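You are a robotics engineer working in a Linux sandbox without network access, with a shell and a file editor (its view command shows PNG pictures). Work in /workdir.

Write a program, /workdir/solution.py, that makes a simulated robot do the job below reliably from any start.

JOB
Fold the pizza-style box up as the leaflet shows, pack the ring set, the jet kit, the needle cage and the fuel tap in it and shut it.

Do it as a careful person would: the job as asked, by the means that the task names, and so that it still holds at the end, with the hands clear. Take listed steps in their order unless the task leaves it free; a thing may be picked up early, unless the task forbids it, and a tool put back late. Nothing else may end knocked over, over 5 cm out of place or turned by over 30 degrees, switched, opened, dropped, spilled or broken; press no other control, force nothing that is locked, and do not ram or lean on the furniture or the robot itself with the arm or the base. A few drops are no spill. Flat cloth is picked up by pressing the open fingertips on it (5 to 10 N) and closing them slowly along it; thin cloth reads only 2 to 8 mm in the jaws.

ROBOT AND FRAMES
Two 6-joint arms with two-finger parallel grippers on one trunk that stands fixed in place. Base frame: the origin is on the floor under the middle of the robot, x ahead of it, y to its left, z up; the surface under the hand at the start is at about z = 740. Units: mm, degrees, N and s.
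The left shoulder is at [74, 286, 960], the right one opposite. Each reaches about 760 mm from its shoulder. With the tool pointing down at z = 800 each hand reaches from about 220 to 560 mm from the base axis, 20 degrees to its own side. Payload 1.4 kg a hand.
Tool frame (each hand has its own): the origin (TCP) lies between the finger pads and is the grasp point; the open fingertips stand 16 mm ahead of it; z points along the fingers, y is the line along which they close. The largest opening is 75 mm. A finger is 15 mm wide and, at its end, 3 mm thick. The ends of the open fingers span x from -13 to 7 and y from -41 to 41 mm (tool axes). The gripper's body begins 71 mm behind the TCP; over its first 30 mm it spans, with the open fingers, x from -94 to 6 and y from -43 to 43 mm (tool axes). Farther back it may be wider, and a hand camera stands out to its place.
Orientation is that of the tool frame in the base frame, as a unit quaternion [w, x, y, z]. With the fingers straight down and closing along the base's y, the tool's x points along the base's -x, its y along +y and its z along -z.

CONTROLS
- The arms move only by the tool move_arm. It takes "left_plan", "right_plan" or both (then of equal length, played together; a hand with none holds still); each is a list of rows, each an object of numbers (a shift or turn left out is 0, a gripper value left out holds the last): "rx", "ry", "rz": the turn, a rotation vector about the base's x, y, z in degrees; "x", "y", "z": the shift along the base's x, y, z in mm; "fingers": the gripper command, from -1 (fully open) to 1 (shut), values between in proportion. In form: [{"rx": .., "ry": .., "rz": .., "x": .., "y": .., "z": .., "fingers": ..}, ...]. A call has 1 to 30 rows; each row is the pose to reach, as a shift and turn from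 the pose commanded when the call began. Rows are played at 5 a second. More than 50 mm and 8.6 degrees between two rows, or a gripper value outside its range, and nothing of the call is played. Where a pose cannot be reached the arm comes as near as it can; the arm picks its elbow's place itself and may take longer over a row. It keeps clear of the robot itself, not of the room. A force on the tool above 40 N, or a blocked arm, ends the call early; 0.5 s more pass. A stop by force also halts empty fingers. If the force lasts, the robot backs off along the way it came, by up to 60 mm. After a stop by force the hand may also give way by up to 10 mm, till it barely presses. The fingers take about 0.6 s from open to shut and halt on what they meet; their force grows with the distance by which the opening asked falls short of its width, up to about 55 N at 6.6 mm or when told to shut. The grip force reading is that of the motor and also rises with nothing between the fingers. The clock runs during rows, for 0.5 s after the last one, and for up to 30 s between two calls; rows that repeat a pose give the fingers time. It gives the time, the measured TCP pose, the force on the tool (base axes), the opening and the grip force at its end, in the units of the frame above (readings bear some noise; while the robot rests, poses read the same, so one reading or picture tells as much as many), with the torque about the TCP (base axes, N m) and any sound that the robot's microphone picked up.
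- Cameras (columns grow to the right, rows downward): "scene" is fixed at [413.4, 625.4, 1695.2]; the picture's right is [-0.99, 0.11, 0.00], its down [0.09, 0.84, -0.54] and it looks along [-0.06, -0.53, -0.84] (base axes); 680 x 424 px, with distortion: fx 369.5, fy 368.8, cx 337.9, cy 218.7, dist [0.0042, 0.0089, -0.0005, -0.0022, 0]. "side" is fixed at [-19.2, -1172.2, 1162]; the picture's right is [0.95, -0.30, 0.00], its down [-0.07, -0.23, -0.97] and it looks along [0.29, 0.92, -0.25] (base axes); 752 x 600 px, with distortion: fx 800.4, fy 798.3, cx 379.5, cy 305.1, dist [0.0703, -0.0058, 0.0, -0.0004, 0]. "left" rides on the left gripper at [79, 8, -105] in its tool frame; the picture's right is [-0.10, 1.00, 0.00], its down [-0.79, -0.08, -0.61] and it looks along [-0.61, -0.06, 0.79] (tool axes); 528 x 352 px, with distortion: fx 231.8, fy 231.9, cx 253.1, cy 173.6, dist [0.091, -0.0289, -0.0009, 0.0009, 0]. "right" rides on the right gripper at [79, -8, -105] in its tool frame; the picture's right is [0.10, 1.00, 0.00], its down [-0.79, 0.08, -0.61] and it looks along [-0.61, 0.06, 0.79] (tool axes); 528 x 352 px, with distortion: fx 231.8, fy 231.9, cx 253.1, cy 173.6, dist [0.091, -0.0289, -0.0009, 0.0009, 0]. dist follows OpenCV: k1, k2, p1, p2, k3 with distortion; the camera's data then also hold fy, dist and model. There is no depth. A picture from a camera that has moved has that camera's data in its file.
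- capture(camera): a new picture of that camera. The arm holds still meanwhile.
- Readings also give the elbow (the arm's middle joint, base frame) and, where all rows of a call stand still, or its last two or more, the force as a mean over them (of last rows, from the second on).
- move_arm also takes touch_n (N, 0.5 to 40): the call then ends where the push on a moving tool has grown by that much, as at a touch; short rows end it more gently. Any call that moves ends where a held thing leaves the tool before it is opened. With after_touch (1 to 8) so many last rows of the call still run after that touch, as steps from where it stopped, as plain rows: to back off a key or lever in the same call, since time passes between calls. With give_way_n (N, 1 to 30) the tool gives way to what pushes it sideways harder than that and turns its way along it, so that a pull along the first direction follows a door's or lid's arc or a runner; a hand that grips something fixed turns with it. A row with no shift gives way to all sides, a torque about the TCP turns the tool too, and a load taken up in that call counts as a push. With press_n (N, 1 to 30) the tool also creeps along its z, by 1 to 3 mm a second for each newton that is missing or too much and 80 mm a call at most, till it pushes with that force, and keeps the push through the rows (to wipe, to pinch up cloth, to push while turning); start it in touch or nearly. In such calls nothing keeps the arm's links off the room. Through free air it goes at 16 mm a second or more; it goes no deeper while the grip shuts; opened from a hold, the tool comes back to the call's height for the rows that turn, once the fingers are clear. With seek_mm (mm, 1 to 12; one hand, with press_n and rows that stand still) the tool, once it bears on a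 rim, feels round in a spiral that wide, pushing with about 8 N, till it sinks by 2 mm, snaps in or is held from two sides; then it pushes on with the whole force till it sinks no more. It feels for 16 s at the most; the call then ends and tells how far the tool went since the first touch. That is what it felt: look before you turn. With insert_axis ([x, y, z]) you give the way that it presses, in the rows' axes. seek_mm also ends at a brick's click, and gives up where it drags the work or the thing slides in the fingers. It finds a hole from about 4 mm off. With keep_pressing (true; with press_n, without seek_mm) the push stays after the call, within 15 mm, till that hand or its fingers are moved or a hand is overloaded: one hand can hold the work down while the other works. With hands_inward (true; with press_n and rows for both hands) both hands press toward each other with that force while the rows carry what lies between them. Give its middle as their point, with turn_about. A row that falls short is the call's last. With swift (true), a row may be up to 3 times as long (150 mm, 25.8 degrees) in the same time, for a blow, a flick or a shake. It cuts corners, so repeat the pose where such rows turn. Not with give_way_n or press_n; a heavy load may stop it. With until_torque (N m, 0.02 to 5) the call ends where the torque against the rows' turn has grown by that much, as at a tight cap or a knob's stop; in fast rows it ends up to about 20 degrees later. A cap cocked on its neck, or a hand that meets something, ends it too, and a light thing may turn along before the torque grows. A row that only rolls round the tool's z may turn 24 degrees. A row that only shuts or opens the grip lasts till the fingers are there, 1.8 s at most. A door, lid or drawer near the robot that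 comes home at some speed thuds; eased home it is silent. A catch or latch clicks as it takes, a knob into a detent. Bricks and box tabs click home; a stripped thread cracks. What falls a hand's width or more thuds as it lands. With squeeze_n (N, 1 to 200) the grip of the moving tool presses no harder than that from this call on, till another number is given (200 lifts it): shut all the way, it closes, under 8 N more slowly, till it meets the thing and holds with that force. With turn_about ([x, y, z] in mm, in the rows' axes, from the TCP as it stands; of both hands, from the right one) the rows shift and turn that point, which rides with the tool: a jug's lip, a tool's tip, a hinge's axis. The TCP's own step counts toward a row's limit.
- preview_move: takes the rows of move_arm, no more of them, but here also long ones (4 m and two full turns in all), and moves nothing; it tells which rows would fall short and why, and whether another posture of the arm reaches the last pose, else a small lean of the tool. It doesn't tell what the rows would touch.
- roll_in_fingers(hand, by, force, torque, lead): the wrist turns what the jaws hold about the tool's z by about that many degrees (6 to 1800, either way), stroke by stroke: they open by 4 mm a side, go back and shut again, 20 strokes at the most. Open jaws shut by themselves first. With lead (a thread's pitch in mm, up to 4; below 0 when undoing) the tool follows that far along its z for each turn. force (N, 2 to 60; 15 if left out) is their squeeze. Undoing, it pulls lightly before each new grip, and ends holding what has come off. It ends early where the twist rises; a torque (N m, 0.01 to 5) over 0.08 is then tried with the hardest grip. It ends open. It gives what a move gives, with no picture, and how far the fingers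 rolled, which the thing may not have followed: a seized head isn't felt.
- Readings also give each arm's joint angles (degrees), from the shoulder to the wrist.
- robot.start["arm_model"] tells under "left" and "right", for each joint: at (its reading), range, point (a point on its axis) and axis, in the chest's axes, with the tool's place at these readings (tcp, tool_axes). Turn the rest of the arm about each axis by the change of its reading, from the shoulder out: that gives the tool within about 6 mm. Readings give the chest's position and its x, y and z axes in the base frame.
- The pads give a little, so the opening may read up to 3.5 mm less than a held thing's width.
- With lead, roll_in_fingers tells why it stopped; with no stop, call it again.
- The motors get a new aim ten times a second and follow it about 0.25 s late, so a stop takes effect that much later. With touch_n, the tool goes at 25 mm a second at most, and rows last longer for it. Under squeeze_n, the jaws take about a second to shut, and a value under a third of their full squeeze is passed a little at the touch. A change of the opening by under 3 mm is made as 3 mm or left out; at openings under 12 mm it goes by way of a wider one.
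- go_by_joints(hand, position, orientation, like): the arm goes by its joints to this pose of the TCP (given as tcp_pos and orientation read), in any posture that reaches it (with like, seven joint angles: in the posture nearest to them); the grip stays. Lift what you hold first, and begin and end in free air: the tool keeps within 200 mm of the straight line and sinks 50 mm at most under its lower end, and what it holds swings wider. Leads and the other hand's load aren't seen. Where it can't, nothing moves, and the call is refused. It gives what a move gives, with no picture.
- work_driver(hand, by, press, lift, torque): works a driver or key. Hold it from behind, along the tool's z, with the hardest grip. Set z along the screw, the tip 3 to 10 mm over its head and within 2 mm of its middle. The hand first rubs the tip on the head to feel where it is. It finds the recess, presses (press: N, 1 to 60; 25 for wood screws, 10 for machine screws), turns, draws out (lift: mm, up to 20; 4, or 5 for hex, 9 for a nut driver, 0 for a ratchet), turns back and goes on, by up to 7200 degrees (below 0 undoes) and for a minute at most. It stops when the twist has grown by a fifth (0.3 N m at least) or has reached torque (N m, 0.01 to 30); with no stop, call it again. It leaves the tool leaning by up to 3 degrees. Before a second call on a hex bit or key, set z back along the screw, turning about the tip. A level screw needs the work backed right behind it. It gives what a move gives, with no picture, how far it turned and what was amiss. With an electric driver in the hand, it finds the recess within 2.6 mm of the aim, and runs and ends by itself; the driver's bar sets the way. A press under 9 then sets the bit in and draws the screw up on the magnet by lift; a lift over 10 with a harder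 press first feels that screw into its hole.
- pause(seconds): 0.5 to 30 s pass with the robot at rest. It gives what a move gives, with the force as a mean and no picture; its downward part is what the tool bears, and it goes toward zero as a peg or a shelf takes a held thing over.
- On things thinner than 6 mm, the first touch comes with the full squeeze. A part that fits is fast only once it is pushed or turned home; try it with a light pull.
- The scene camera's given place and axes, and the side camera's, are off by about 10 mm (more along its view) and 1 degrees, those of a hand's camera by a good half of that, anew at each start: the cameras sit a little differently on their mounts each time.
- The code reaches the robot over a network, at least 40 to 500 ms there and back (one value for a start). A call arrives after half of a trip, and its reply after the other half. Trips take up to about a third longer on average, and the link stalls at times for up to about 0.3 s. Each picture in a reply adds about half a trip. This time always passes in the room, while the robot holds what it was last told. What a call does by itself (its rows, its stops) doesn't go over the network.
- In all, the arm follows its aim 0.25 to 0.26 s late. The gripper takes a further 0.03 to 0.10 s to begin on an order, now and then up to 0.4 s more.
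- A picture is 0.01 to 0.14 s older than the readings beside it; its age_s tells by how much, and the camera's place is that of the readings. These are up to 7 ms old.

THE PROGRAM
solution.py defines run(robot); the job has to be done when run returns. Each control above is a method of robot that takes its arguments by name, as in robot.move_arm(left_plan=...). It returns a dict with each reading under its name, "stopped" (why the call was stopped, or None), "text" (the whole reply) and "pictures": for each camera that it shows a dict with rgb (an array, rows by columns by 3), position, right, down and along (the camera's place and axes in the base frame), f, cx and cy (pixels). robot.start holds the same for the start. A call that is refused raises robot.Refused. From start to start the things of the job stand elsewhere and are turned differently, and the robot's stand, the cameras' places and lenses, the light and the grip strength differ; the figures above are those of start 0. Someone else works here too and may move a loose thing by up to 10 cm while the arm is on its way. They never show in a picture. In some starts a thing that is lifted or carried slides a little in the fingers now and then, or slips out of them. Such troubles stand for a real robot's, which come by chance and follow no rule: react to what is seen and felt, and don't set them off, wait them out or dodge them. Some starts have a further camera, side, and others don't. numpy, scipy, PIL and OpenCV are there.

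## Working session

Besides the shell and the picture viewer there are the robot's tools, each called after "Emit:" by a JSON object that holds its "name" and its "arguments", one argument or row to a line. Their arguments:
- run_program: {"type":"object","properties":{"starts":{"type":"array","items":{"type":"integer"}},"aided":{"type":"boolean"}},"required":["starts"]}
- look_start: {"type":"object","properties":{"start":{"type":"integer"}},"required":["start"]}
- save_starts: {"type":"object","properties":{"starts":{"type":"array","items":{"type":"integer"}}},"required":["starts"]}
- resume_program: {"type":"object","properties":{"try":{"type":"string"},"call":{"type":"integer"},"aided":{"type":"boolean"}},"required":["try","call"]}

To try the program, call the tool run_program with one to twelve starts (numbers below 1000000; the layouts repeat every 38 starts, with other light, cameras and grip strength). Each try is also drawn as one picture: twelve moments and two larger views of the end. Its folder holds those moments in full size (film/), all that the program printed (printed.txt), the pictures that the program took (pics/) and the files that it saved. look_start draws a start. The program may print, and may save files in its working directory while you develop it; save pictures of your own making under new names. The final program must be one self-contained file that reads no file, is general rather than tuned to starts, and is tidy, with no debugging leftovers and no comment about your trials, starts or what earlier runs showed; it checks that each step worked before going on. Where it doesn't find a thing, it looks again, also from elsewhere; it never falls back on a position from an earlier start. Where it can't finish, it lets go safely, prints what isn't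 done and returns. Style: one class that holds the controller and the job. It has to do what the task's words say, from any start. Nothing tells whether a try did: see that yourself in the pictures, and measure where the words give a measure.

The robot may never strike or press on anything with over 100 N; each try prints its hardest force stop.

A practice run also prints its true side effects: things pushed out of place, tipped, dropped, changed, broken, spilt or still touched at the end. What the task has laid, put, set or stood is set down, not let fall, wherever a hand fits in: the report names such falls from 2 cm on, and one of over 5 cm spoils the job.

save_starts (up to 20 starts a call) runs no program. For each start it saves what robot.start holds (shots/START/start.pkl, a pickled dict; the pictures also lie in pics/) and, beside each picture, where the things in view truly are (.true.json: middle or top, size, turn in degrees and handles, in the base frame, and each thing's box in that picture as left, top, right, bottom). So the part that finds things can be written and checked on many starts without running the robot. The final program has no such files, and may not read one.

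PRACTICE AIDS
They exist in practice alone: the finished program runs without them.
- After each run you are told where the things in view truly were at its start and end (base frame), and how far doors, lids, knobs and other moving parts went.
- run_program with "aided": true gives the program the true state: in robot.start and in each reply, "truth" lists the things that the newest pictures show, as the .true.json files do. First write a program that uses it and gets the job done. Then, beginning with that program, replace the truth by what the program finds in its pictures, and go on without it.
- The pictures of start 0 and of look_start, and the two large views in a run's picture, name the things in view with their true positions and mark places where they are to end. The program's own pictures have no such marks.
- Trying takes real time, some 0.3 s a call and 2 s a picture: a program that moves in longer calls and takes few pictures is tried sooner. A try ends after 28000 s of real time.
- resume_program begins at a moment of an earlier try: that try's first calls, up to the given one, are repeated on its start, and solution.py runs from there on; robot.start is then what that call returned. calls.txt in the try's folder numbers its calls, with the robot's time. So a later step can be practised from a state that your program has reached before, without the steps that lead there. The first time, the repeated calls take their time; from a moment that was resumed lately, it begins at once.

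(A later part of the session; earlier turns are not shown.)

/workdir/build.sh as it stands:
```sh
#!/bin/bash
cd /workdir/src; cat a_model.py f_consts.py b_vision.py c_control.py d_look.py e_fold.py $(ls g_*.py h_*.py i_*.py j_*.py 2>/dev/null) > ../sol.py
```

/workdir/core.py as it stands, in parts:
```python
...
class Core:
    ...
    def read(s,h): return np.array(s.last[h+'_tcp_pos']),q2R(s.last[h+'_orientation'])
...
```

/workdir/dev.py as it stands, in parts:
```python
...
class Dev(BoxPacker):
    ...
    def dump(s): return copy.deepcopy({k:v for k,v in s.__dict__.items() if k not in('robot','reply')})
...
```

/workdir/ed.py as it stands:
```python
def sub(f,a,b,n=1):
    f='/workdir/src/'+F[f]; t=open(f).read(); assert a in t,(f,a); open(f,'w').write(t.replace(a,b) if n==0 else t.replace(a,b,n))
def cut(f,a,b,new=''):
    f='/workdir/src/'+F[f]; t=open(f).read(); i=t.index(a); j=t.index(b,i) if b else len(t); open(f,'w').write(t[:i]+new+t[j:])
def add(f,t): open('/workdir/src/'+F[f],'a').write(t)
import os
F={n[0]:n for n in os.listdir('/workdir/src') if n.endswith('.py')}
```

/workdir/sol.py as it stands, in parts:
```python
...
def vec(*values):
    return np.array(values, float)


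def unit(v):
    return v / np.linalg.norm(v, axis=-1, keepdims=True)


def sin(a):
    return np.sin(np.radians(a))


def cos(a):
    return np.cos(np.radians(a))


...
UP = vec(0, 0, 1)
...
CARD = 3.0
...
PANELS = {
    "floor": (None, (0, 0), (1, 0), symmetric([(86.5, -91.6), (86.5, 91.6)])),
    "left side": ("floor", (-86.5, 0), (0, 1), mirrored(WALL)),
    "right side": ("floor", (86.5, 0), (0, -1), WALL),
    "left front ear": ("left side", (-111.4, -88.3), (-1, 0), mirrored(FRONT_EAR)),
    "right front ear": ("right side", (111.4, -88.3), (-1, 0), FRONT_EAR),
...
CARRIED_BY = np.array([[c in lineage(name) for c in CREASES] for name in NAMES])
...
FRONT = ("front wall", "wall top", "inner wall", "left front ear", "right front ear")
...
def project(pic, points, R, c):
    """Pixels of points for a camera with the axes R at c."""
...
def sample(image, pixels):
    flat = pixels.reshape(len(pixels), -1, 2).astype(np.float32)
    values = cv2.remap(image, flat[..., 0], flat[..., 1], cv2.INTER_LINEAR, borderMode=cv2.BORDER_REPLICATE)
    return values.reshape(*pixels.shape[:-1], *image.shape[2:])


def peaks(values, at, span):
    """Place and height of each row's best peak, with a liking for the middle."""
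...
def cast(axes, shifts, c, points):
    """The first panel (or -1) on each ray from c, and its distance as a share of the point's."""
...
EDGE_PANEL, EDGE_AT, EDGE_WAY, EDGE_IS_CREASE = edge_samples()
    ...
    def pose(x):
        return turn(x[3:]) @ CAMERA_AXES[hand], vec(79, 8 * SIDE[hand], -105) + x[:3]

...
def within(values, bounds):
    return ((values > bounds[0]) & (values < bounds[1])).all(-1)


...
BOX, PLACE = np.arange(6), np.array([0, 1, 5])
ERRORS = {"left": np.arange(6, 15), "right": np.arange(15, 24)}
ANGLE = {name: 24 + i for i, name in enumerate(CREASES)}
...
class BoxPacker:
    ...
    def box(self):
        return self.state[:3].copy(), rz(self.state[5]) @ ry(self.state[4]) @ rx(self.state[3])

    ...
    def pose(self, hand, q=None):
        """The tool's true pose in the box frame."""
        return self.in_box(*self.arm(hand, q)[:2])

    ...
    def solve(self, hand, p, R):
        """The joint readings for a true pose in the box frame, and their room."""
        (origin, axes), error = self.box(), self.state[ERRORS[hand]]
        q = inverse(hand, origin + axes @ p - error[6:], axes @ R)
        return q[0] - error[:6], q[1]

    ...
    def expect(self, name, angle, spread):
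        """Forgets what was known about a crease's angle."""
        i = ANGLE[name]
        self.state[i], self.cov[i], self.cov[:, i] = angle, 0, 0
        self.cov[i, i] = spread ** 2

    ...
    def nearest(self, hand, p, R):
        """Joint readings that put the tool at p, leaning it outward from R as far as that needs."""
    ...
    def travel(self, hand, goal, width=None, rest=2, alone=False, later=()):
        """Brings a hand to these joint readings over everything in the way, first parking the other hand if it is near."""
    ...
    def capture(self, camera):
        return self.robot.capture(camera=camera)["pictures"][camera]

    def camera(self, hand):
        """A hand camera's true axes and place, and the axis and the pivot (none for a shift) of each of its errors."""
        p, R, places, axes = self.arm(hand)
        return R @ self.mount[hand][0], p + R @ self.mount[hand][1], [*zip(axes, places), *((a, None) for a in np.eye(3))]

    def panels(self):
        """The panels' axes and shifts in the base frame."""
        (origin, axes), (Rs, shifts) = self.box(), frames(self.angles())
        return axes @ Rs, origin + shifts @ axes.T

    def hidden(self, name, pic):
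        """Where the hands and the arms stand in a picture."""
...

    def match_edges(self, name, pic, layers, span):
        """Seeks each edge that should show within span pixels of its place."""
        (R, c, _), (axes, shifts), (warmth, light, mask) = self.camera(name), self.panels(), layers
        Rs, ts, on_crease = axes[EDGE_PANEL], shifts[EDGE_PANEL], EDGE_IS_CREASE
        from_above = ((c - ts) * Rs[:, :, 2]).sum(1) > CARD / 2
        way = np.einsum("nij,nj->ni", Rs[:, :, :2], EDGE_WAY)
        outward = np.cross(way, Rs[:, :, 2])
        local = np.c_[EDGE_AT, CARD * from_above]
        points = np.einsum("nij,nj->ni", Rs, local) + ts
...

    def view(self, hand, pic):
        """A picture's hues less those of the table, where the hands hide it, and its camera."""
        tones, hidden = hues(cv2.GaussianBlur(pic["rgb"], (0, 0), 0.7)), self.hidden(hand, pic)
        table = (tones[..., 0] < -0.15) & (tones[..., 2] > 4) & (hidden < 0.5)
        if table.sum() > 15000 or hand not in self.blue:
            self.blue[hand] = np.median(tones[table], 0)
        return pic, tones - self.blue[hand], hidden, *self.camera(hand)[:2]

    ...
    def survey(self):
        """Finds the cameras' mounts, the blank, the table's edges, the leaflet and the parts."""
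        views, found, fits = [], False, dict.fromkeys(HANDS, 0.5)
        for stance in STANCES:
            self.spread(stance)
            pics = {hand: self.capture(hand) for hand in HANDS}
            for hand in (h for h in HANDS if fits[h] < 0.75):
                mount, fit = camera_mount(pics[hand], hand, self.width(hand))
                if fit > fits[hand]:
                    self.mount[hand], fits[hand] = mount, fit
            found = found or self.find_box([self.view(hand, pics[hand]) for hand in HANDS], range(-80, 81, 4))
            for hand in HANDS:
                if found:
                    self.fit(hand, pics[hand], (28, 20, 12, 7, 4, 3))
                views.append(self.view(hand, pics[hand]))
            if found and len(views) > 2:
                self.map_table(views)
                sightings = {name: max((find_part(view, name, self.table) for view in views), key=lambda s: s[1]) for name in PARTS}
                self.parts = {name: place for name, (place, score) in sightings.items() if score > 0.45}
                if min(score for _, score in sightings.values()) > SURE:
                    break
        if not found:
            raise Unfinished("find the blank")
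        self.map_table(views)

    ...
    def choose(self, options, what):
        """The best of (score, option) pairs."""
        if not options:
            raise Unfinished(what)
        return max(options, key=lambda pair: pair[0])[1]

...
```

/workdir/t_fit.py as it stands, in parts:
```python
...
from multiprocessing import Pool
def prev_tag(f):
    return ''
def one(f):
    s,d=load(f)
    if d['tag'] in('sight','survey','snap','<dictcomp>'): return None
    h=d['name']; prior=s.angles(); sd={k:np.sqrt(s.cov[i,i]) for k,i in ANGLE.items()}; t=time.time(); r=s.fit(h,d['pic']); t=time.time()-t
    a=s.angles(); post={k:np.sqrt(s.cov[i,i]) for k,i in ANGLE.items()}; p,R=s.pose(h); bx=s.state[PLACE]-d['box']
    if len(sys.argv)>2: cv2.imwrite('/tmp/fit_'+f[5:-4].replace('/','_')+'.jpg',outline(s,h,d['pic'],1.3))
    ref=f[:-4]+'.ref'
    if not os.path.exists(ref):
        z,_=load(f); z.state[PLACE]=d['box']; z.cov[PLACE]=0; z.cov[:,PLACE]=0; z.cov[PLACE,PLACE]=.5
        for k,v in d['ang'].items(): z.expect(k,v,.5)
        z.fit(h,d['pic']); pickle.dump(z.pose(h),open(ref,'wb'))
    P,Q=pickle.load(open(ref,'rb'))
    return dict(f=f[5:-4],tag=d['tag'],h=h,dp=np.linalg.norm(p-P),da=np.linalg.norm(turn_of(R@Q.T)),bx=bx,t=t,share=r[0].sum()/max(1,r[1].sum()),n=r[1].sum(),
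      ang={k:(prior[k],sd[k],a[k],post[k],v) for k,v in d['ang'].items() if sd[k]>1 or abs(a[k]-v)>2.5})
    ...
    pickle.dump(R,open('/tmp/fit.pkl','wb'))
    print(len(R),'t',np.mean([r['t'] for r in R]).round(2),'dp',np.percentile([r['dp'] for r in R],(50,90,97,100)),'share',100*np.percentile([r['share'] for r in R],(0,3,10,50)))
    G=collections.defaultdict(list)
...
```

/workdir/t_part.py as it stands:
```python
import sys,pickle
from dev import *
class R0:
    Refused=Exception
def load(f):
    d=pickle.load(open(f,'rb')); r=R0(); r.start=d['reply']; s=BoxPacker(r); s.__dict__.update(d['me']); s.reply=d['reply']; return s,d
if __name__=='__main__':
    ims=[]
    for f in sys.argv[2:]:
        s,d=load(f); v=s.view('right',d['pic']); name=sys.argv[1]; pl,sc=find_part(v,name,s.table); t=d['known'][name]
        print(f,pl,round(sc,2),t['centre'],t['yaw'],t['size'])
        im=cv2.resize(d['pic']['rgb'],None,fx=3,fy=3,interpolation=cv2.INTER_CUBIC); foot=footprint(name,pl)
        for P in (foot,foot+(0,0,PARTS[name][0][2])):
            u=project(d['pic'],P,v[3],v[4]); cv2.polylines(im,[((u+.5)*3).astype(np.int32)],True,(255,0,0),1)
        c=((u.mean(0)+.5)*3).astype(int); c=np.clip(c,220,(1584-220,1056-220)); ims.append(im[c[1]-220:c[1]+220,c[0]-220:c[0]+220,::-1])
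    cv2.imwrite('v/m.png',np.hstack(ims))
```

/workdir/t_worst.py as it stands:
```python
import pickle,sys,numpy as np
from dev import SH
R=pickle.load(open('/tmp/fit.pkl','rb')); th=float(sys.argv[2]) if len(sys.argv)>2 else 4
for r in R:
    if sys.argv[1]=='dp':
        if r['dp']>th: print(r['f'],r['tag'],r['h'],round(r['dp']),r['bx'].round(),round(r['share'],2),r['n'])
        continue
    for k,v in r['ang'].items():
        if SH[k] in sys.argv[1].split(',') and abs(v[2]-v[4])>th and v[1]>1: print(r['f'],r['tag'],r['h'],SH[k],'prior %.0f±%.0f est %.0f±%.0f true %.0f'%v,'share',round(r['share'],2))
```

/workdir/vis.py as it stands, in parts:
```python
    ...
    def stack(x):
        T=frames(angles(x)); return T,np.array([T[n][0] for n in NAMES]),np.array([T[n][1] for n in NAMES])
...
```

View /workdir/v/m.png

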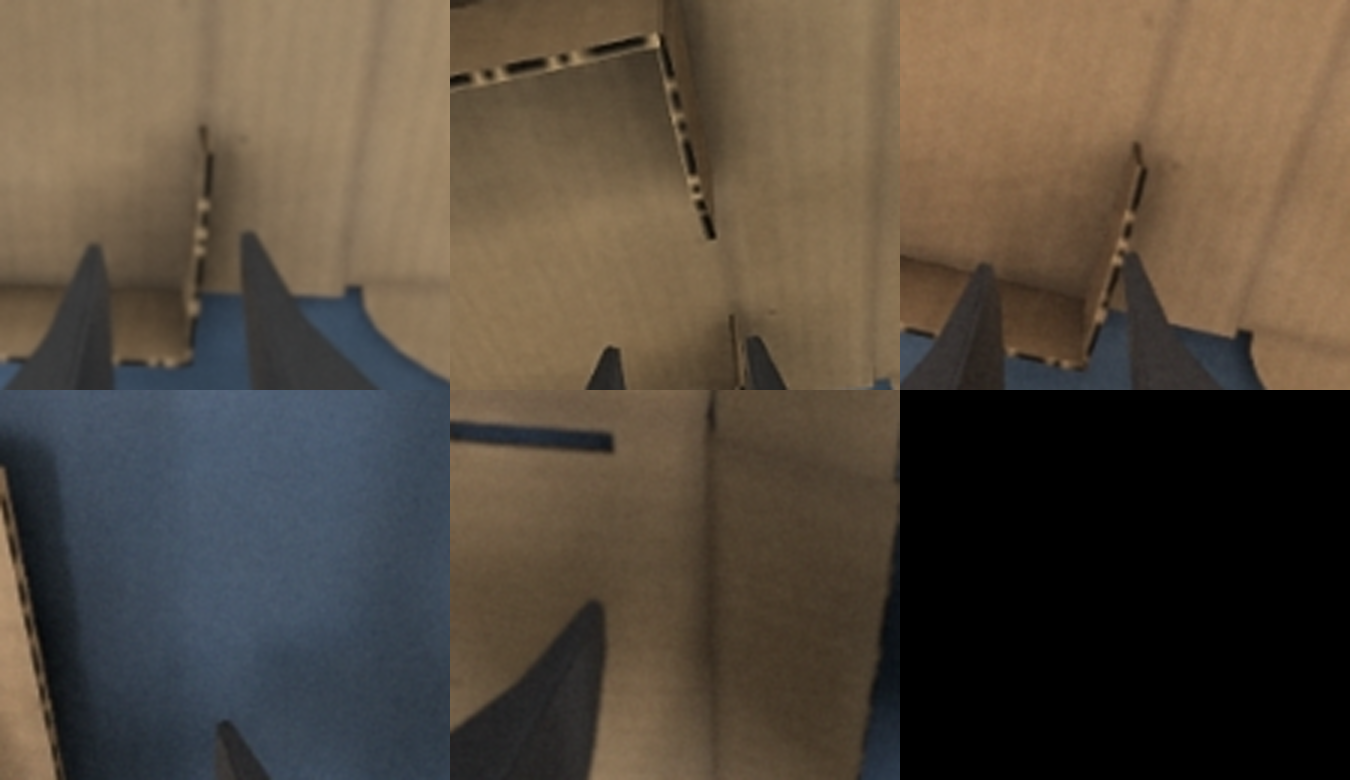

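```bash
cd /workdir; python3 t_worst.py FW 10; sed -n '/MARK turn_front_ears/,/MARK fold_front/p' runs/065_start0/log.txt | sed -n '/raise_front/,$p' | cut -c1-175 | head -64
```

```text
065_start0/look183 roll_over right FW prior 53±12 est 54±6 true 90 share 0.6
065_start0/look215 roll_over right FW prior 53±12 est 60±9 true 90 share 0.63
065_start5/look194 roll_over right FW prior 53±12 est 53±6 true 90 share 0.56
065_start8/look224 roll_over right FW prior 53±12 est 61±8 true 90 share 0.67
151 346s raise_front r:[-2 -208 16] e[-3 6 -1] a[1 0 1] F[1 0 3] w0/40 D7 |
152 347s raise_front r:[0 -166 20] e[-2 1 1] a[0 1 0] F[5 -6 -3] w0/40 D15 | FW=6 WT=4 IW=44
153 349s raise_front r:[4 -145 43] e[1 -5 3] a[-2 0 -1] F[5 -10 -1] w0/40 D24 | 363 -37 11 FW=37 IW=36
154 350s raise_front r:[4 -107 64] e[3 11 16] a[2 0 -1] F[4 -5 2] w0/40 D7 | LS=71 RS=72 LFE=88 RFE=88 FW=85
155 351s raise_front r:[4 -100 62] e[5 12 21] a[4 0 -1] F[4 -5 5] w0/40 D17 | LFE=100 RFE=100 FW=93 WT=2 IW=34
156 353s raise_front r:[4 -189 108] e[4 4 6] a[0 0 -1] F[-1 0 -2] w0/40 D11 | LFE=74 RFE=74 FW=44
157 look r 45/72 d [-1. 2. -0.] |
choose reach the front wall with both hands 18 36.6 [1 0 56] 44 left side
158 355s let_go l:[3 11 62] e[2 -5 3] a[-1 -1 -1] F[-1 1 -2] w0/41 D13 |
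159 359s travel l:[-101 57 90] e[0 -1 1] a[0 0 0] F[2 -5 -1] w34/0 D7 |
160 look l 61/111 d [1. -5. 2.] |
161 360s take_wall l:[-103 58 54] e[-1 0 0] a[0 0 0] F[-2 6 2] w34/0 D9 |
163 365s hold_wall l:[-73 56 55] e[10 -2 -1] a[0 -3 0] F[-3 2 9] w2/30 D44 | 377 -37 11 LS=92 LFE=88 FW=42
164 366s travel r:[-57 -207 78] e[-2 -1 -2] a[0 0 0] F[5 -3 -3] w45/0 D7 |
165 look r 113/228 d [-3. -0. -0.] |
166 367s roll_over r:[-57 -159 66] e[-2 6 2] a[0 1 1] F[5 -3 -2] w45/0 D7 | FW=48 IW=37
167 368s roll_over r:[-63 -105 67] e[-9 7 -1] a[0 2 1] F[5 -5 -3] w45/0 D12 | RFE=89 FW=87 IW=40
168 370s roll_over r:[-55 -91 68] e[-7 8 -1] a[0 2 1] F[-2 -1 -2] w45/0 D17 | RFE=94 FW=90 WT=6 IW=48
169 371s roll_over r:[-54 -88 65] e[-5 8 1] a[2 1 0] F[5 -3 3] w40/1 D13 | RS=74 LFE=90 RFE=97 WT=8 IW=61
170 373s roll_over r:[-54 -75 72] e[1 7 35] a[3 1 0] F[-2 -4 27] w25/0 D51 | RS=76 RFE=100 WT=10 IW=75
171 376s roll_over r:[-55 -89 66] e[0 -1 3] a[0 0 0] F[-6 1 3] w40/0 D4 | RS=79 RFE=91 WT=7 IW=62
172 378s roll_over r:[-54 -76 63] e[1 6 26] a[2 1 0] F[-2 -3 25] w26/6 D48 | RS=80 WT=10 IW=96
173 380s roll_over r:[-55 -92 61] e[0 -4 -3] a[-1 0 0] F[-7 1 1] w41/3 D4 | RS=78 RFE=86 FW=76 WT=6 IW=91
174 384s roll_over r:[-54 -75 48] e[1 7 10] a[1 1 0] F[-1 -1 21] w30/30 D40 | RS=83 RFE=90 FW=90 WT=15 IW=115
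175 386s seat_front r:[-53 -81 52] e[1 6 7] a[3 0 -1] F[-9 -1 5] w19/24 D11 | RS=85 WT=29 IW=119
176 388s seat_front r:[-53 -82 50] e[1 5 16] a[1 0 -1] F[2 0 10] w16/4 D27 | WT=30 IW=124
177 391s seat_front r:[-65 -86 31] e[-12 1 -4] a[0 3 0] F[5 2 29] w12/2 D72 | 374 -39 10 RS=88 WT=70 IW=107
178 394s seat_front r:[-66 -87 29] e[-12 0 -5] a[-1 3 0] F[-4 1 29] w11/0 D68 | WT=72
179 398s seat_front r:[-66 -87 28] e[-12 0 -6] a[-1 3 0] F[3 1 30] w11/0 D75 |
180 402s seat_front r:[-65 -88 29] e[-12 -1 -6] a[-1 3 0] F[-3 0 29] w11/0 D70 |
181 403s seat_front r:[-54 -92 34] e[-1 -5 0] a[-1 0 0] F[0 0 -2] w30/0 D18 |
182 405s roll_over r:[-54 -95 109] e[1 2 -1] a[0 0 -1] F[7 0 0] w34/0 D5 | WT=70 IW=109
183 look r 99/146 d [-2. -1. 2.] |
choose reach the front wall with both hands 9 28.1 [1 0 56] 54
184 408s travel r:[-58 -184 31] e[-3 -1 -4] a[-1 0 0] F[0 1 2] w44/0 D4 | RFE=80 FW=51 WT=40 IW=69
185 look r 113/189 d [0. -1. -0.] |
186 410s roll_over r:[-48 -158 28] e[0 -1 0] a[0 0 0] F[2 -1 2] w44/0 D0 | ['stopped in row 3 (right hand): the force on the tool passed its limit at 40 N (the readings are fr
187 411s roll_over r:[-67 -113 66] e[-7 -14 0] a[1 1 0] F[5 -2 -3] w44/0 D26 | FW=56 WT=35 IW=63
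188 412s roll_over r:[-63 -98 69] e[-11 -14 -1] a[0 2 0] F[-3 -3 -2] w44/1 D31 | 376 -39 10 RFE=94 FW=74 IW=61
189 413s roll_over r:[-58 -96 61] e[-11 -18 -1] a[0 2 0] F[-2 -2 2] w40/2 D27 | RS=76 RFE=92
190 415s roll_over r:[-57 -80 66] e[-2 3 28] a[7 1 -1] F[-5 -1 24] w26/4 D43 | RS=84 RFE=117 FW=90 WT=38
191 418s roll_over r:[-60 -111 61] e[-5 -23 -2] a[-1 1 -1] F[-5 2 2] w40/1 D23 | RFE=80 FW=54 WT=40 IW=67
192 421s roll_over r:[-59 -89 61] e[-3 -7 23] a[5 1 -1] F[-4 -3 26] w28/15 D43 | RS=92 RFE=100 FW=76 WT=15 IW=107
193 423s roll_over r:[-60 -111 61] e[-5 -23 -2] a[-1 1 -1] F[-6 2 1] w40/0 D23 | RFE=80 FW=53 WT=37 IW=70
194 426s roll_over r:[-59 -92 61] e[-4 -9 23] a[4 1 -1] F[-1 -4 30] w27/12 D49 | RFE=99 FW=74 WT=22 IW=100
195 428s roll_over r:[-60 -111 61] e[-4 -23 -2] a[-1 1 -1] F[-7 2 2] w40/0 D23 | RFE=80 FW=53 WT=37 IW=70
196 430s roll_over r:[-59 -92 59] e[-4 -9 21] a[5 1 -1] F[-3 -4 28] w27/14 D47 | RFE=98 FW=75 WT=17 IW=106
197 433s roll_over r:[-60 -111 61] e[-4 -23 -2] a[-1 1 -1] F[-6 2 2] w40/0 D23 | RFE=80 FW=54 WT=37 IW=70
198 435s roll_over r:[-61 -114 110] e[-6 -17 0] a[1 0 -1] F[-7 -3 0] w34/0 D2 | RFE=78 FW=51
199 look r 146/182 d [-2. 1. 2.] |
choose reach the front wall with both hands 18 40.0 [1 0 56] 50
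200 438s travel r:[-57 -190 65] e[-1 -5 -2] a[-1 0 0] F[0 0 3] w44/0 D7 |
201 look r 110/215 d [-1. -4. -0.] |
202 440s roll_over r:[-57 -129 54] e[-2 4 2] a[0 1 1] F[4 -3 -2] w44/0 D7 | 378 -38 10
203 441s roll_over r:[-57 -108 65] e[-2 3 -3] a[0 1 0] F[4 -5 -3] w44/0 D11 | RS=77 RFE=89 FW=68 WT=34 IW=65
204 442s roll_over r:[-55 -95 67] e[-2 1 -3] a[0 1 0] F[6 -7 -2] w44/1 D11 | RS=79 RFE=106 FW=88 WT=30 IW=61
205 443s roll_over r:[-55 -91 59] e[-2 -1 -6] a[-1 0 0] F[5 -4 -1] w40/0 D2 | RFE=96
206 446s roll_over r:[-54 -82 37] e[1 -1 0] a[0 0 0] F[1 0 1] w26/1 D0 | RS=86 RFE=90 WT=50 IW=106 ['stopped in row 9 (right hand): the held thing left the tool; the commanded
207 448s seat_front r:[-48 -87 39] e[5 0 -5] a[0 -1 0] F[-9 -2 -1] w15/2 D3 | 380 -37 10 FW=90 WT=55 IW=116
208 450s seat_front r:[-51 -87 39] e[3 0 4] a[0 -1 0] F[2 -2 4] w15/1 D17 |
209 453s seat_front r:[-57 -90 30] e[-3 -3 -5] a[-1 1 1] F[1 -1 28] w11/1 D71 | RS=88 WT=72 IW=107
210 456s seat_front r:[-58 -90 30] e[-4 -3 -4] a[-1 1 0] F[0 0 27] w11/0 D69 |
211 460s seat_front r:[-58 -89 29] e[-4 -2 -5] a[-1 1 0] F[-2 -3 30] w11/1 D73 |
212 464s seat_front r:[-58 -89 29] e[-4 -2 -5] a[0 1 0] F[1 1 30] w11/0 D76 | 379 -39 9
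```

```bash
cd /workdir; for s in 0 1 2 4 5 8; do echo "== $s"; grep -E "seat_front|choose reach the front wall" runs/065_start$s/log.txt | awk '/choose/{c=$0; n=0; next} {n++; if(n==1) print substr(c,45); if(n>=2 && n<=5 || /click/) print}' | grep -v "w30/0" | cut -c1-150 | sed 's/seat_front//'; done
```

```text
== 0
18 36.6 [1 0 56] 44 left side
176 388s  r:[-53 -82 50] e[1 5 16] a[1 0 -1] F[2 0 10] w16/4 D27 | WT=30 IW=124
177 391s  r:[-65 -86 31] e[-12 1 -4] a[0 3 0] F[5 2 29] w12/2 D72 | 374 -39 10 RS=88 WT=70 IW=107
178 394s  r:[-66 -87 29] e[-12 0 -5] a[-1 3 0] F[-4 1 29] w11/0 D68 | WT=72
179 398s  r:[-66 -87 28] e[-12 0 -6] a[-1 3 0] F[3 1 30] w11/0 D75 |
18 40.0 [1 0 56] 50
208 450s  r:[-51 -87 39] e[3 0 4] a[0 -1 0] F[2 -2 4] w15/1 D17 |
209 453s  r:[-57 -90 30] e[-3 -3 -5] a[-1 1 1] F[1 -1 28] w11/1 D71 | RS=88 WT=72 IW=107
210 456s  r:[-58 -90 30] e[-4 -3 -4] a[-1 1 0] F[0 0 27] w11/0 D69 |
211 460s  r:[-58 -89 29] e[-4 -2 -5] a[-1 1 0] F[-2 -3 30] w11/1 D73 |
9 28.1 [1 0 56] 50
226 487s  r:[-51 -85 38] e[2 2 4] a[-1 -1 -1] F[1 0 4] w16/2 D16 | 390 -38 10 t1
227 490s  r:[-59 -87 26] e[-5 0 -8] a[1 1 1] F[3 2 27] w11/1 D71 | 389 -35 9 t1 WT=90 IW=91 BW=-1 ['heard: click, click']
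== 1
18 38.5 [1 0 48] 43
180 431s  r:[-43 -82 43] e[1 -1 0] a[0 0 0] F[0 0 1] w16/2 D0 | 407 -63 8 RS=87 WT=42 IW=122 ['stopped in row 7 (right hand): the held thing
181 435s  r:[-50 -87 29] e[-4 0 -6] a[-2 1 0] F[0 2 27] w12/1 D72 | 409 -64 7 WT=64 IW=114
182 438s  r:[-52 -86 25] e[-6 1 -10] a[0 1 0] F[5 3 28] w11/1 D78 | WT=71 IW=107
183 442s  r:[-52 -88 25] e[-7 -1 -9] a[-1 2 0] F[-1 2 27] w12/0 D74 | 409 -66 7
18 39.2 [1 0 48] 45
196 471s  r:[-42 -85 39] e[4 2 5] a[0 -1 0] F[-9 1 2] w14/2 D12 | t1
197 479s  r:[-47 -87 26] e[-2 0 -8] a[0 0 1] F[8 4 27] w11/1 D80 | t1 RS=88 WT=71 IW=108
198 483s  r:[-50 -87 27] e[-4 0 -7] a[0 1 0] F[0 2 27] w11/1 D74 | 415 -68 6 t1
199 491s  r:[-52 -88 26] e[-7 -1 -8] a[-1 2 0] F[0 1 27] w12/0 D75 | t1
18 40.0 [1 0 56] 46
212 514s  r:[-51 -85 40] e[3 2 6] a[0 -1 0] F[0 1 5] w15/0 D19 | t1
213 523s  r:[-58 -87 25] e[-4 0 -9] a[0 1 1] F[2 2 26] w11/2 D75 | t1 RS=89 WT=88 IW=92 ['heard: click, click']
== 2
18 35.0 [1 0 56] 39 left side
185 438s  r:[-47 -79 37] e[0 1 0] a[0 0 0] F[3 1 0] w16/3 D0 | t1 ['stopped in row 1 (right hand): the held thing left the tool; the command
186 439s  r:[-48 -80 33] e[0 1 0] a[0 0 0] F[1 1 3] w16/0 D0 | 407 -65 9 RS=88 WT=49 IW=122 BW=-0 ['stopped in row 2 (right hand): the held 
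187 447s  r:[-55 -83 23] e[-2 4 -12] a[1 1 2] F[6 3 28] w12/1 D81 | WT=71 IW=108
188 451s  r:[-56 -84 22] e[-3 3 -12] a[1 1 1] F[7 2 29] w12/1 D80 | 409 -67 8
189 455s  r:[-57 -86 20] e[-4 1 -14] a[1 1 1] F[0 1 28] w11/1 D73 | 409 -69 8 t1 RS=89 WT=90 IW=90 ['heard: click, click']
== 4
18 39.3 [1 0 56] 43
198 477s  r:[-49 -86 47] e[1 -1 0] a[0 0 0] F[0 -1 0] w16/5 D0 | RS=87 WT=40 ['stopped in row 4 (right hand): the held thing left the tool; 
199 479s  r:[-54 -87 40] e[1 -1 0] a[0 0 0] F[-2 -1 0] w15/6 D0 | 372 -40 9 WT=45 ['stopped in row 2 (right hand): the held thing left the t
200 482s  r:[-59 -90 28] e[-5 -3 -6] a[-1 0 0] F[3 1 30] w12/0 D79 | WT=70 IW=108
201 486s  r:[-58 -90 32] e[-5 -3 -2] a[0 1 0] F[-2 -1 27] w11/0 D71 | WT=72 IW=107
18 40.0 [1 0 56] 45
214 515s  r:[-49 -87 37] e[4 0 2] a[0 -1 0] F[-8 -2 3] w16/1 D7 | 378 -37 10 t1 WT=58
215 524s  r:[-55 -89 28] e[-1 -2 -6] a[0 0 1] F[-1 -1 27] w11/0 D65 | RS=88 WT=72 IW=107
216 532s  r:[-56 -89 28] e[-2 -2 -7] a[0 0 0] F[-3 -1 27] w11/2 D66 |
217 541s  r:[-56 -88 26] e[-2 -1 -9] a[0 0 0] F[3 -1 26] w11/2 D68 | FW=90 WT=90 IW=90 ['heard: click, click']
== 5
18 36.2 [1 0 56] 43 left side
187 406s  r:[-47 -87 36] e[6 0 2] a[0 -2 0] F[-9 -2 3] w14/3 D10 | 384 -57 10 t1
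188 414s  r:[-53 -89 28] e[0 -2 -7] a[1 0 0] F[5 2 28] w11/0 D72 | 384 -55 10 t1 WT=70 IW=108 BW=-1
189 418s  r:[-53 -89 27] e[0 -1 -8] a[-1 0 0] F[1 -1 27] w11/0 D68 | t1 RS=88 WT=71
190 422s  r:[-54 -88 26] e[0 -1 -9] a[1 0 0] F[-2 -2 29] w11/0 D69 | t1 IW=107
9 28.1 [1 0 56] 47
205 447s  r:[-52 -86 40] e[2 1 6] a[0 0 0] F[-9 -1 3] w15/2 D10 | 397 -53 11 t1 WT=54
206 455s  r:[-59 -88 27] e[-6 -1 -7] a[1 1 2] F[2 1 28] w11/1 D71 | t1 WT=90 IW=90 BW=-1 ['heard: click, click']
== 8
18 40.0 [1 0 56] 51
217 497s  r:[-51 -87 41] e[0 1 0] a[0 0 0] F[0 0 1] w15/5 D0 | WT=45 ['stopped in row 4 (right hand): the held thing left the tool; the comm
218 501s  r:[-58 -90 28] e[-4 -3 -7] a[0 1 1] F[-1 0 31] w12/4 D72 | 384 -45 10 WT=70 IW=108
219 504s  r:[-59 -90 29] e[-5 -3 -5] a[-1 2 0] F[-2 0 28] w11/1 D68 |
220 508s  r:[-58 -90 26] e[-5 -3 -9] a[-1 1 0] F[6 1 30] w11/0 D76 | RS=88 WT=72
18 40.0 [1 0 56] 50
251 566s  r:[-51 -86 40] e[2 1 5] a[0 0 0] F[-10 -2 4] w15/2 D14 | WT=57
252 569s  r:[-57 -88 27] e[-3 -1 -8] a[1 1 1] F[-2 1 28] w12/6 D73 | RS=89 WT=90 IW=90 ['heard: click, click']
```

```bash
cd /workdir; cat > /tmp/e1.py <<'E'
from ed import *
cut('d','    def match_edges(','    def view(','''    def match_edges(self, hand, pic, layers, span):
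        """Seeks each edge that should show within span pixels of its place: the outline by its colour, cuts and creases as dark lines."""
        (R, c, _), (axes, shifts), (warmth, light, mask) = self.camera(hand), self.panels(), layers
        Rs, ts = axes[EDGE_PANEL], shifts[EDGE_PANEL]
        from_above = ((c - ts) * Rs[:, :, 2]).sum(1) > CARD / 2
        local = np.c_[EDGE_AT, CARD * from_above]
        points = np.einsum("nij,nj->ni", Rs, local) + ts
        u, depth = project(pic, points, R, c), (points - c) @ R
        due = (depth[:, 2] > 20) & (np.hypot(depth[:, 0], depth[:, 1]) < 1.5 * depth[:, 2]) & within(u, (3, vec(*mask.shape[::-1]) - 4))
        due = np.flatnonzero(due & (sample(mask, u[:, None])[:, 0] < 0.5))
        Rs, from_above, local, points, u, depth, panel, on_crease = (
            a[due] for a in (Rs, from_above, local, points, u, depth[:, 2], EDGE_PANEL, EDGE_IS_CREASE))
        way = np.einsum("nij,nj->ni", Rs[:, :, :2], EDGE_WAY[due])
        outward, inward = np.cross(way, Rs[:, :, 2]), Rs[:, :, 2] * (CARD / 2 - local[:, 2:])
        along = project(pic, points + way, R, c) - u + 1e-9
        normal = unit(along)[:, ::-1] * (-1, 1)
        scale, thick = (((project(pic, points + step, R, c) - u) * normal).sum(1) for step in (outward, inward))
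        normal, thick, scale = normal * np.sign(scale)[:, None], thick * np.sign(scale), abs(scale)
        cut_shows = ((c - points) * outward).sum(1) > 0
        hits, shares = cast(axes, shifts, c, np.vstack([points + outward * (cut_shows - 0.5)[:, None],
                                                        points + outward * np.maximum(2.5, 2 / np.maximum(scale, 0.1))[:, None]]))
        alone, bent = hits[len(u):] < 0, np.r_[0, self.state[24:]][panel]
        stripe = ~on_crease & cut_shows & (abs(thick) > 0.7) & (~alone | (scale < 0.12))
        rim = ~on_crease & alone & (scale >= 0.12)
        groove = on_crease & from_above & (bent < 50) & (scale > 0.3) & (span <= 8)
        u, local[stripe, 2] = u + normal * (thick * stripe)[:, None], CARD / 2
        at, values = np.arange(-span - 1, span + 1.1, 0.5), np.zeros((len(u), 4 * span + 1))
        if not len(u):
            return panel, local, u, normal, scale, 0
        pixels = u[:, None] + normal[:, None] * at[:, None]
        profile, clear = sample(warmth, pixels), sample(mask, pixels[:, 2:-2]) < 0.5
        values[rim] = (profile[:, :-4] - profile[:, 4:])[rim] / 12
        for kind, aside, least in ((stripe, abs(thick) + 1.5, 0.12), (groove, np.maximum(3 * scale, 2), 0.02)):
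            for s in np.linspace(-4, 4, 5) if kind.any() else ():
                line, step = pixels[kind, 2:-2] + along[kind, None] * s, (normal * aside[:, None])[kind, None]
                middle = (2 * sample(light, line) + sample(light, line + step / 3) + sample(light, line - step / 3)) / 4
                sides = sample(light, line + step), sample(light, line - step)
                values[kind] += np.clip((np.minimum(*sides) + np.mean(sides, 0)) / 2 - middle, -least, 8 * least) / least / 5
        offset, height = peaks(values * clear, at[2:-2], span)
        trust = np.where(groove, 0.3, 1) * (rim | stripe | groove) * (shares[:len(u)] > 0.985)
        keep = (trust > 0) & (height > 1)
        return panel[keep], local[keep], (u + normal * offset[:, None])[keep], normal[keep], trust[keep], trust.sum()

    def layers(self, hand, pic):
        rgb = cv2.GaussianBlur(pic["rgb"].astype(np.float32), (0, 0), 0.7)
        return 1.3 * rgb[..., 0] - rgb[..., 2], np.log(rgb[..., 0] + rgb[..., 1] + 10), self.hidden(hand, pic)

    def fit(self, hand, pic, layers, spans=(18, 11, 7, 4, 3)):
        """Fits the box's model to a picture, which corrects the box's pose, its angles and the camera's errors.

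        Gives how many edge points fit and how many should show."""
        before, prior = self.state.copy(), np.linalg.inv(self.cov)
        for span in spans:
            panel, local, found, normal, trust, due = self.match_edges(hand, pic, layers, span)
            for _ in range(2):
                (R, c, errors), (axes, shifts), (origin, box) = self.camera(hand), self.panels(), self.box()
                points = np.einsum("nij,nj->ni", axes[panel], local) + shifts[panel]
                u = project(pic, points, R, c)
                miss = ((u - found) * normal).sum(1)
                slope = np.stack([((project(pic, points + e / 10, R, c) - u) * normal).sum(1) * 10 for e in np.eye(3)], 1)
                moment = np.radians(np.cross(points, slope))

                def effect(axis, pivot):
                    return slope @ axis if pivot is None else moment @ axis - np.radians(slope @ np.cross(axis, pivot))

                J = np.zeros((len(miss), len(before)))
                J[:, ERRORS[hand]] = -np.array([effect(*error) for error in errors]).T
                J[:, BOX] = np.c_[slope, np.array([effect(axis, origin) for axis in (box[:, 0], box[:, 1], UP)]).T]
                for i, (_, middle, axis, _) in enumerate(list(PANELS.values())[1:]):
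                    J[:, 24 + i] = CARRIED_BY[panel, i] * effect(axes[i + 1] @ (*axis, 0), axes[i + 1] @ (*middle, CARD / 2) + shifts[i + 1])
                weight = trust / (1 + (miss * 5 / span) ** 2) / max(1.2, span / 3) ** 2
                information = J.T @ (J * weight[:, None]) + prior
                self.state = self.state - np.linalg.solve(information, J.T @ (weight * miss) + prior @ (self.state - before))
        self.cov = np.linalg.inv((information + information.T) / 2)
        return trust @ np.exp(-(miss / 2) ** 2), due

    def locate(self, hand, pic, guesses=()):
        """Fits a picture, also from other guesses at some angles and at the box's place; gives the share of the edges that fit."""
        layers, cov = self.layers(hand, pic), self.cov

        def attempt(start, cost):
            self.state, self.cov = start, cov + np.diag(np.isin(np.arange(len(start)), PLACE) * cost * 2.0)
            good, due = self.fit(hand, pic, layers)
            strain = (self.state - start) @ np.linalg.solve(cov + np.eye(len(start)) * 0.01, self.state - start)
            return good - 0.4 * due - cost - min(strain / 4, 15), (start, self.state, self.cov, good / (due + 5))

        def guessed(start, guess):
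            start = start.copy()
            start[[ANGLE[name] for name in guess]] = list(guess.values())
            return start

        first = self.state
        tries = [attempt(first, 0)] + [attempt(guessed(first, guess), 2) for guess in guesses]
        for radius in (16, 32):
            start, _, _, share = self.choose(tries, "see the box")
            if share > 0.66:
                break
            ring = [np.r_[first[:2] + radius * vec(cos(a), sin(a)), start[2:]] for a in np.linspace(0, 360, radius // 3 + 1, endpoint=False)]
            tries += [attempt(moved, 4) for moved in ring]
            if self.choose(tries, "see the box")[0] is not start:
                tries += [attempt(guessed(self.choose(tries, "see the box")[0], guess), 5) for guess in guesses]
        _, self.state, self.cov, share = self.choose(tries, "see the box")
        return share

    def look(self, hand, guesses=()):
        return self.locate(hand, self.capture(hand), guesses)

    def approach(self, hand, p, R, width, later=()):
        """Brings a hand to a pose and looks; False if the box turns out to lie elsewhere."""
        self.travel(hand, self.nearest(hand, p, R), width, later=later)
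        self.look(hand)
        return np.linalg.norm(self.pose(hand)[0] - p) < 30

''')
sub('d',"self.fit(hand, pics[hand], (28, 20, 12, 7, 4, 3))","self.fit(hand, pics[hand], self.layers(hand, pics[hand]), (28, 20, 12, 7, 4, 3))")
E
python3 /tmp/e1.py; ./build.sh
python3 - <<'E'
t=open('/workdir/t_fit.py').read()
t=t.replace("r=s.fit(h,d['pic'])","r=s.locate(h,d['pic'],guesses(s,d,sd))").replace("share=r[0].sum()/max(1,r[1].sum()),n=r[1].sum()","share=r,n=0")
t=t.replace("z.fit(h,d['pic']); pickle.dump(z.pose(h),open(ref,'wb'))","g=z.fit(h,d['pic'],z.layers(h,d['pic'])); pickle.dump((*z.pose(h),g),open(ref,'wb'))").replace("P,Q=pickle","P,Q,g=pickle").replace("share=r,n=0","share=r,n=g[1],ref=g[0]/(g[1]+5)")
t=t.replace("def prev_tag(f):\n    return ''","""def guesses(s,d,sd):
    G=[]
    if d['tag']=='fold_flat':
        for k in sd:
            if sd[k]>11 and k not in FRONT: G+=[{k:a} for a in range(0,100,14)]
    if d['tag']=='turn_ear':
        for k in sd:
            if sd[k]>9 and 'ear' in k: G+=[{k:a} for a in (0,20,40,55,70,105)]
    if d['tag']=='roll_over' and not s.locked: G+=[dict(zip(FRONT,(90,71,108,90,90)))]
    return G""")
t=t.replace("'share',100*","'ref',100*np.percentile([r['ref'] for r in R],(0,3,10,50)),'share',100*")
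open('/workdir/t_fit.py','w').write(t)
E
rm runs/065*/*.ref; time OMP_NUM_THREADS=1 python3 t_fit.py '065_start*/look*'
```

```text
492 t 1.11 dp [ 0.8  5.3 30.4 79.2] ref [12.3 25.7 30.1 40.6] share [12.9 28.2 32.3 42.3]
carry BW False 6 bias 1.8 err [ 2. 15. 27.] prior [-1.1  1.8 28.3] sd [1.3 1.9] n>4 1
fold_flat FL True 18 bias -0.9 err [1.2 2.2 3.3] prior [-8.3  0.2  3.9] sd [1.5 3.2] n>4 0
fold_flat IW True 12 bias -4.1 err [4.1 7.2 8.8] prior [-12.   -4.9   0.1] sd [7.  7.4] n>4 7
fold_flat S False 2 bias 11.9 err [11.9 14.7 15.4] prior [ 8.4 11.9 15.4] sd [0.5 0.5] n>4 2
fold_flat S True 79 bias -0.4 err [ 1.2  4.1 43.9] prior [-11.4   2.1  28.1] sd [1.3 6.6] n>4 9
fold_flat W False 1 bias 3.9 err [3.9 3.9 3.9] prior [3.9 3.9 3.9] sd [0.5 0.5] n>4 0
fold_flat W True 49 bias -2.6 err [ 2.7  5.1 68.7] prior [-18.    2.3  57.5] sd [1.2 7.3] n>4 15
fold_flat WT True 12 bias 3.2 err [3.2 6.7 8.3] prior [1.7 3.5 6.1] sd [6.2 6.4] n>4 5
fork_stroke FE False 10 bias -14.0 err [14.  14.4 14.4] prior [-14.4 -14.   10.2] sd [0.5 0.5] n>4 10
fork_stroke FW False 8 bias 20.4 err [20.4 38.9 39. ] prior [ 2.7 20.4 38.9] sd [0.4 0.5] n>4 4
fork_stroke IW False 4 bias 40.2 err [40.2 40.8 41. ] prior [40.  40.2 41. ] sd [0.5 0.5] n>4 4
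fork_stroke S False 6 bias -2.3 err [2.3 3.2 3.9] prior [-2. -2. -2.] sd [0.9 1.2] n>4 0
fork_stroke WT False 4 bias 30.4 err [30.4 30.5 30.5] prior [30.  30.4 30.5] sd [0.5 0.5] n>4 4
raise_front FW True 6 bias 5.9 err [5.9 8.5 8.5] prior [3.5 4.1 4.9] sd [3.  3.5] n>4 5
raise_front IW True 6 bias 0.6 err [0.6 3.6 3.9] prior [-0.3  0.4  1.9] sd [12. 12.] n>4 0
raise_front S False 12 bias 4.4 err [4.4 4.6 4.9] prior [3.7 4.4 4.9] sd [0.5 0.5] n>4 8
raise_front WT True 6 bias -5.9 err [5.9 6.6 7.3] prior [1.7 2.5 2.8] sd [3.7 5.5] n>4 5
raise_lid FL False 6 bias 16.0 err [16.  16.6 16.7] prior [14.9 16.  16.7] sd [0.5 0.5] n>4 6
roll_over FE True 26 bias 0.4 err [ 2.3 11.7 17.5] prior [-17.5  -9.6   5.6] sd [12. 12.] n>4 11
roll_over FW True 13 bias -1.2 err [2.2 4.7 5.9] prior [-36.8   1.2  12. ] sd [1.5 2.2] n>4 3
roll_over IW True 13 bias 10.1 err [10.1 13.9 24. ] prior [-39.2   0.8  15.2] sd [ 7.7 12. ] n>4 9
roll_over S True 16 bias -1.3 err [ 1.4  8.1 14.5] prior [-2.  -2.   3.5] sd [0.6 1.9] n>4 2
roll_over WT True 13 bias -0.3 err [ 7.5 17.1 22.6] prior [-54.5 -23.8  10. ] sd [ 8.7 12. ] n>4 8
shut BW True 5 bias 6.8 err [ 6.8 10.4 12.6] prior [0.7 0.7 0.8] sd [0.9 1.1] n>4 5
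shut FL True 6 bias -0.5 err [ 0.6  7.5 14.2] prior [-0.8 -0.5 14.2] sd [5. 5.] n>4 1
shut LID True 6 bias -6.0 err [ 6.3 32.9 53.7] prior [-0.8 -0.6 55.2] sd [1.3 3.8] n>4 6
slide S True 31 bias -1.0 err [ 3.1  6.7 11.6] prior [-1.5 -0.1  0.8] sd [1.1 2.9] n>4 12
stand_lid FL False 2 bias -6.2 err [6.2 6.8 7. ] prior [-7.  -6.2 -5.3] sd [0.5 0.5] n>4 2
stand_lid LID True 6 bias -0.5 err [ 0.7 13.4 23.7] prior [-23.7   0.3   2.3] sd [4.5 5. ] n>4 1
turn_ear BE True 16 bias -0.2 err [ 0.7 79.4 87.9] prior [ 0.9  4.7 18. ] sd [ 1. 10.] n>4 4
turn_ear FE True 12 bias -3.2 err [ 3.3 69.3 78.9] prior [0.3 0.7 1.3] sd [0.8 1.4] n>4 3
turn_ear S True 28 bias -1.0 err [1.1 3.5 4.5] prior [-0.1  0.2  6.8] sd [0.8 1.4] n>4 2
real	4m50.572s
user	9m29.590s
sys	0m2.909s
```

```bash
cd /workdir; cat > t_edge.py <<'E'
import sys,inspect,sol
from t_part import *
def grab(s,h,pic,span=3):
    box={}
    def prof(fr,ev,arg):
        if ev=='return' and fr.f_code.co_name=='match_edges': box.update(fr.f_locals)
    sys.setprofile(prof); s.match_edges(h,pic,s.layers(h,pic),span); sys.setprofile(None); return box
def truthfit(s,d):
    s.state[PLACE]=d['box']; s.cov[PLACE]=0; s.cov[:,PLACE]=0; s.cov[PLACE,PLACE]=.5
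    for k,v in d['ang'].items(): s.expect(k,v,.5)
    return s.fit(d['name'],d['pic'],s.layers(d['name'],d['pic']))
if __name__=='__main__':
    ims=[]; sc=1.4
    for f in sys.argv[2:]:
        s,d=load('runs/'+f+'.pkl'); h=d['name']
        if sys.argv[1]=='t': g=truthfit(s,d)
        else:
            import t_fit; g=s.locate(h,d['pic'],t_fit.guesses(s,d,{k:np.sqrt(s.cov[i,i]) for k,i in ANGLE.items()}))
        B=grab(s,h,d['pic']); im=cv2.resize(d['pic']['rgb'],None,fx=sc,fy=sc,interpolation=cv2.INTER_CUBIC)
        ok=B['keep']&(abs(B['offset'])<2)
        print(f,np.round(g,2),{k:(int((B[k]&ok).sum()),int((B[k]&(B['trust']>0)).sum()),np.median(B['offset'][B[k]&ok]).round(1) if (B[k]&ok).any() else 0) for k in('rim','stripe','groove')})
        for i in np.flatnonzero(B['trust']>0):
            col=(255,0,0) if not ok[i] else (0,255,0) if B['rim'][i] else (0,255,255) if B['stripe'][i] else (255,255,0)
            cv2.circle(im,tuple(int(v) for v in ((B['u'][i]+.5)*sc-.5)*16),20,col,-1,cv2.LINE_AA,4)
        ims.append(im[:440,:,::-1])
    while len(ims)%2: ims.append(ims[0]*0)
    cv2.imwrite('v/m.png',np.vstack([np.hstack(ims[i:i+2]) for i in range(0,len(ims),2)]))
E
python3 t_edge.py t 065_start5/look252 065_start2/look086 065_start1/look332 065_start0/look183
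```

```text
065_start5/look252 [144.6 362.9] {'rim': (107, 152, np.float64(-0.1)), 'stripe': (42, 196, np.float64(0.1)), 'groove': (41, 53, np.float64(0.6))}
065_start2/look086 [ 56.5 122.6] {'rim': (49, 67, np.float64(-0.0)), 'stripe': (4, 46, np.float64(0.3)), 'groove': (16, 32, np.float64(-0.0))}
065_start1/look332 [ 48.4 128.4] {'rim': (40, 62, np.float64(0.0)), 'stripe': (0, 55, 0), 'groove': (25, 38, np.float64(0.2))}
065_start0/look183 [100.  332.8] {'rim': (85, 139, np.float64(-0.1)), 'stripe': (12, 180, np.float64(-0.5)), 'groove': (37, 45, np.float64(-0.5))}
```

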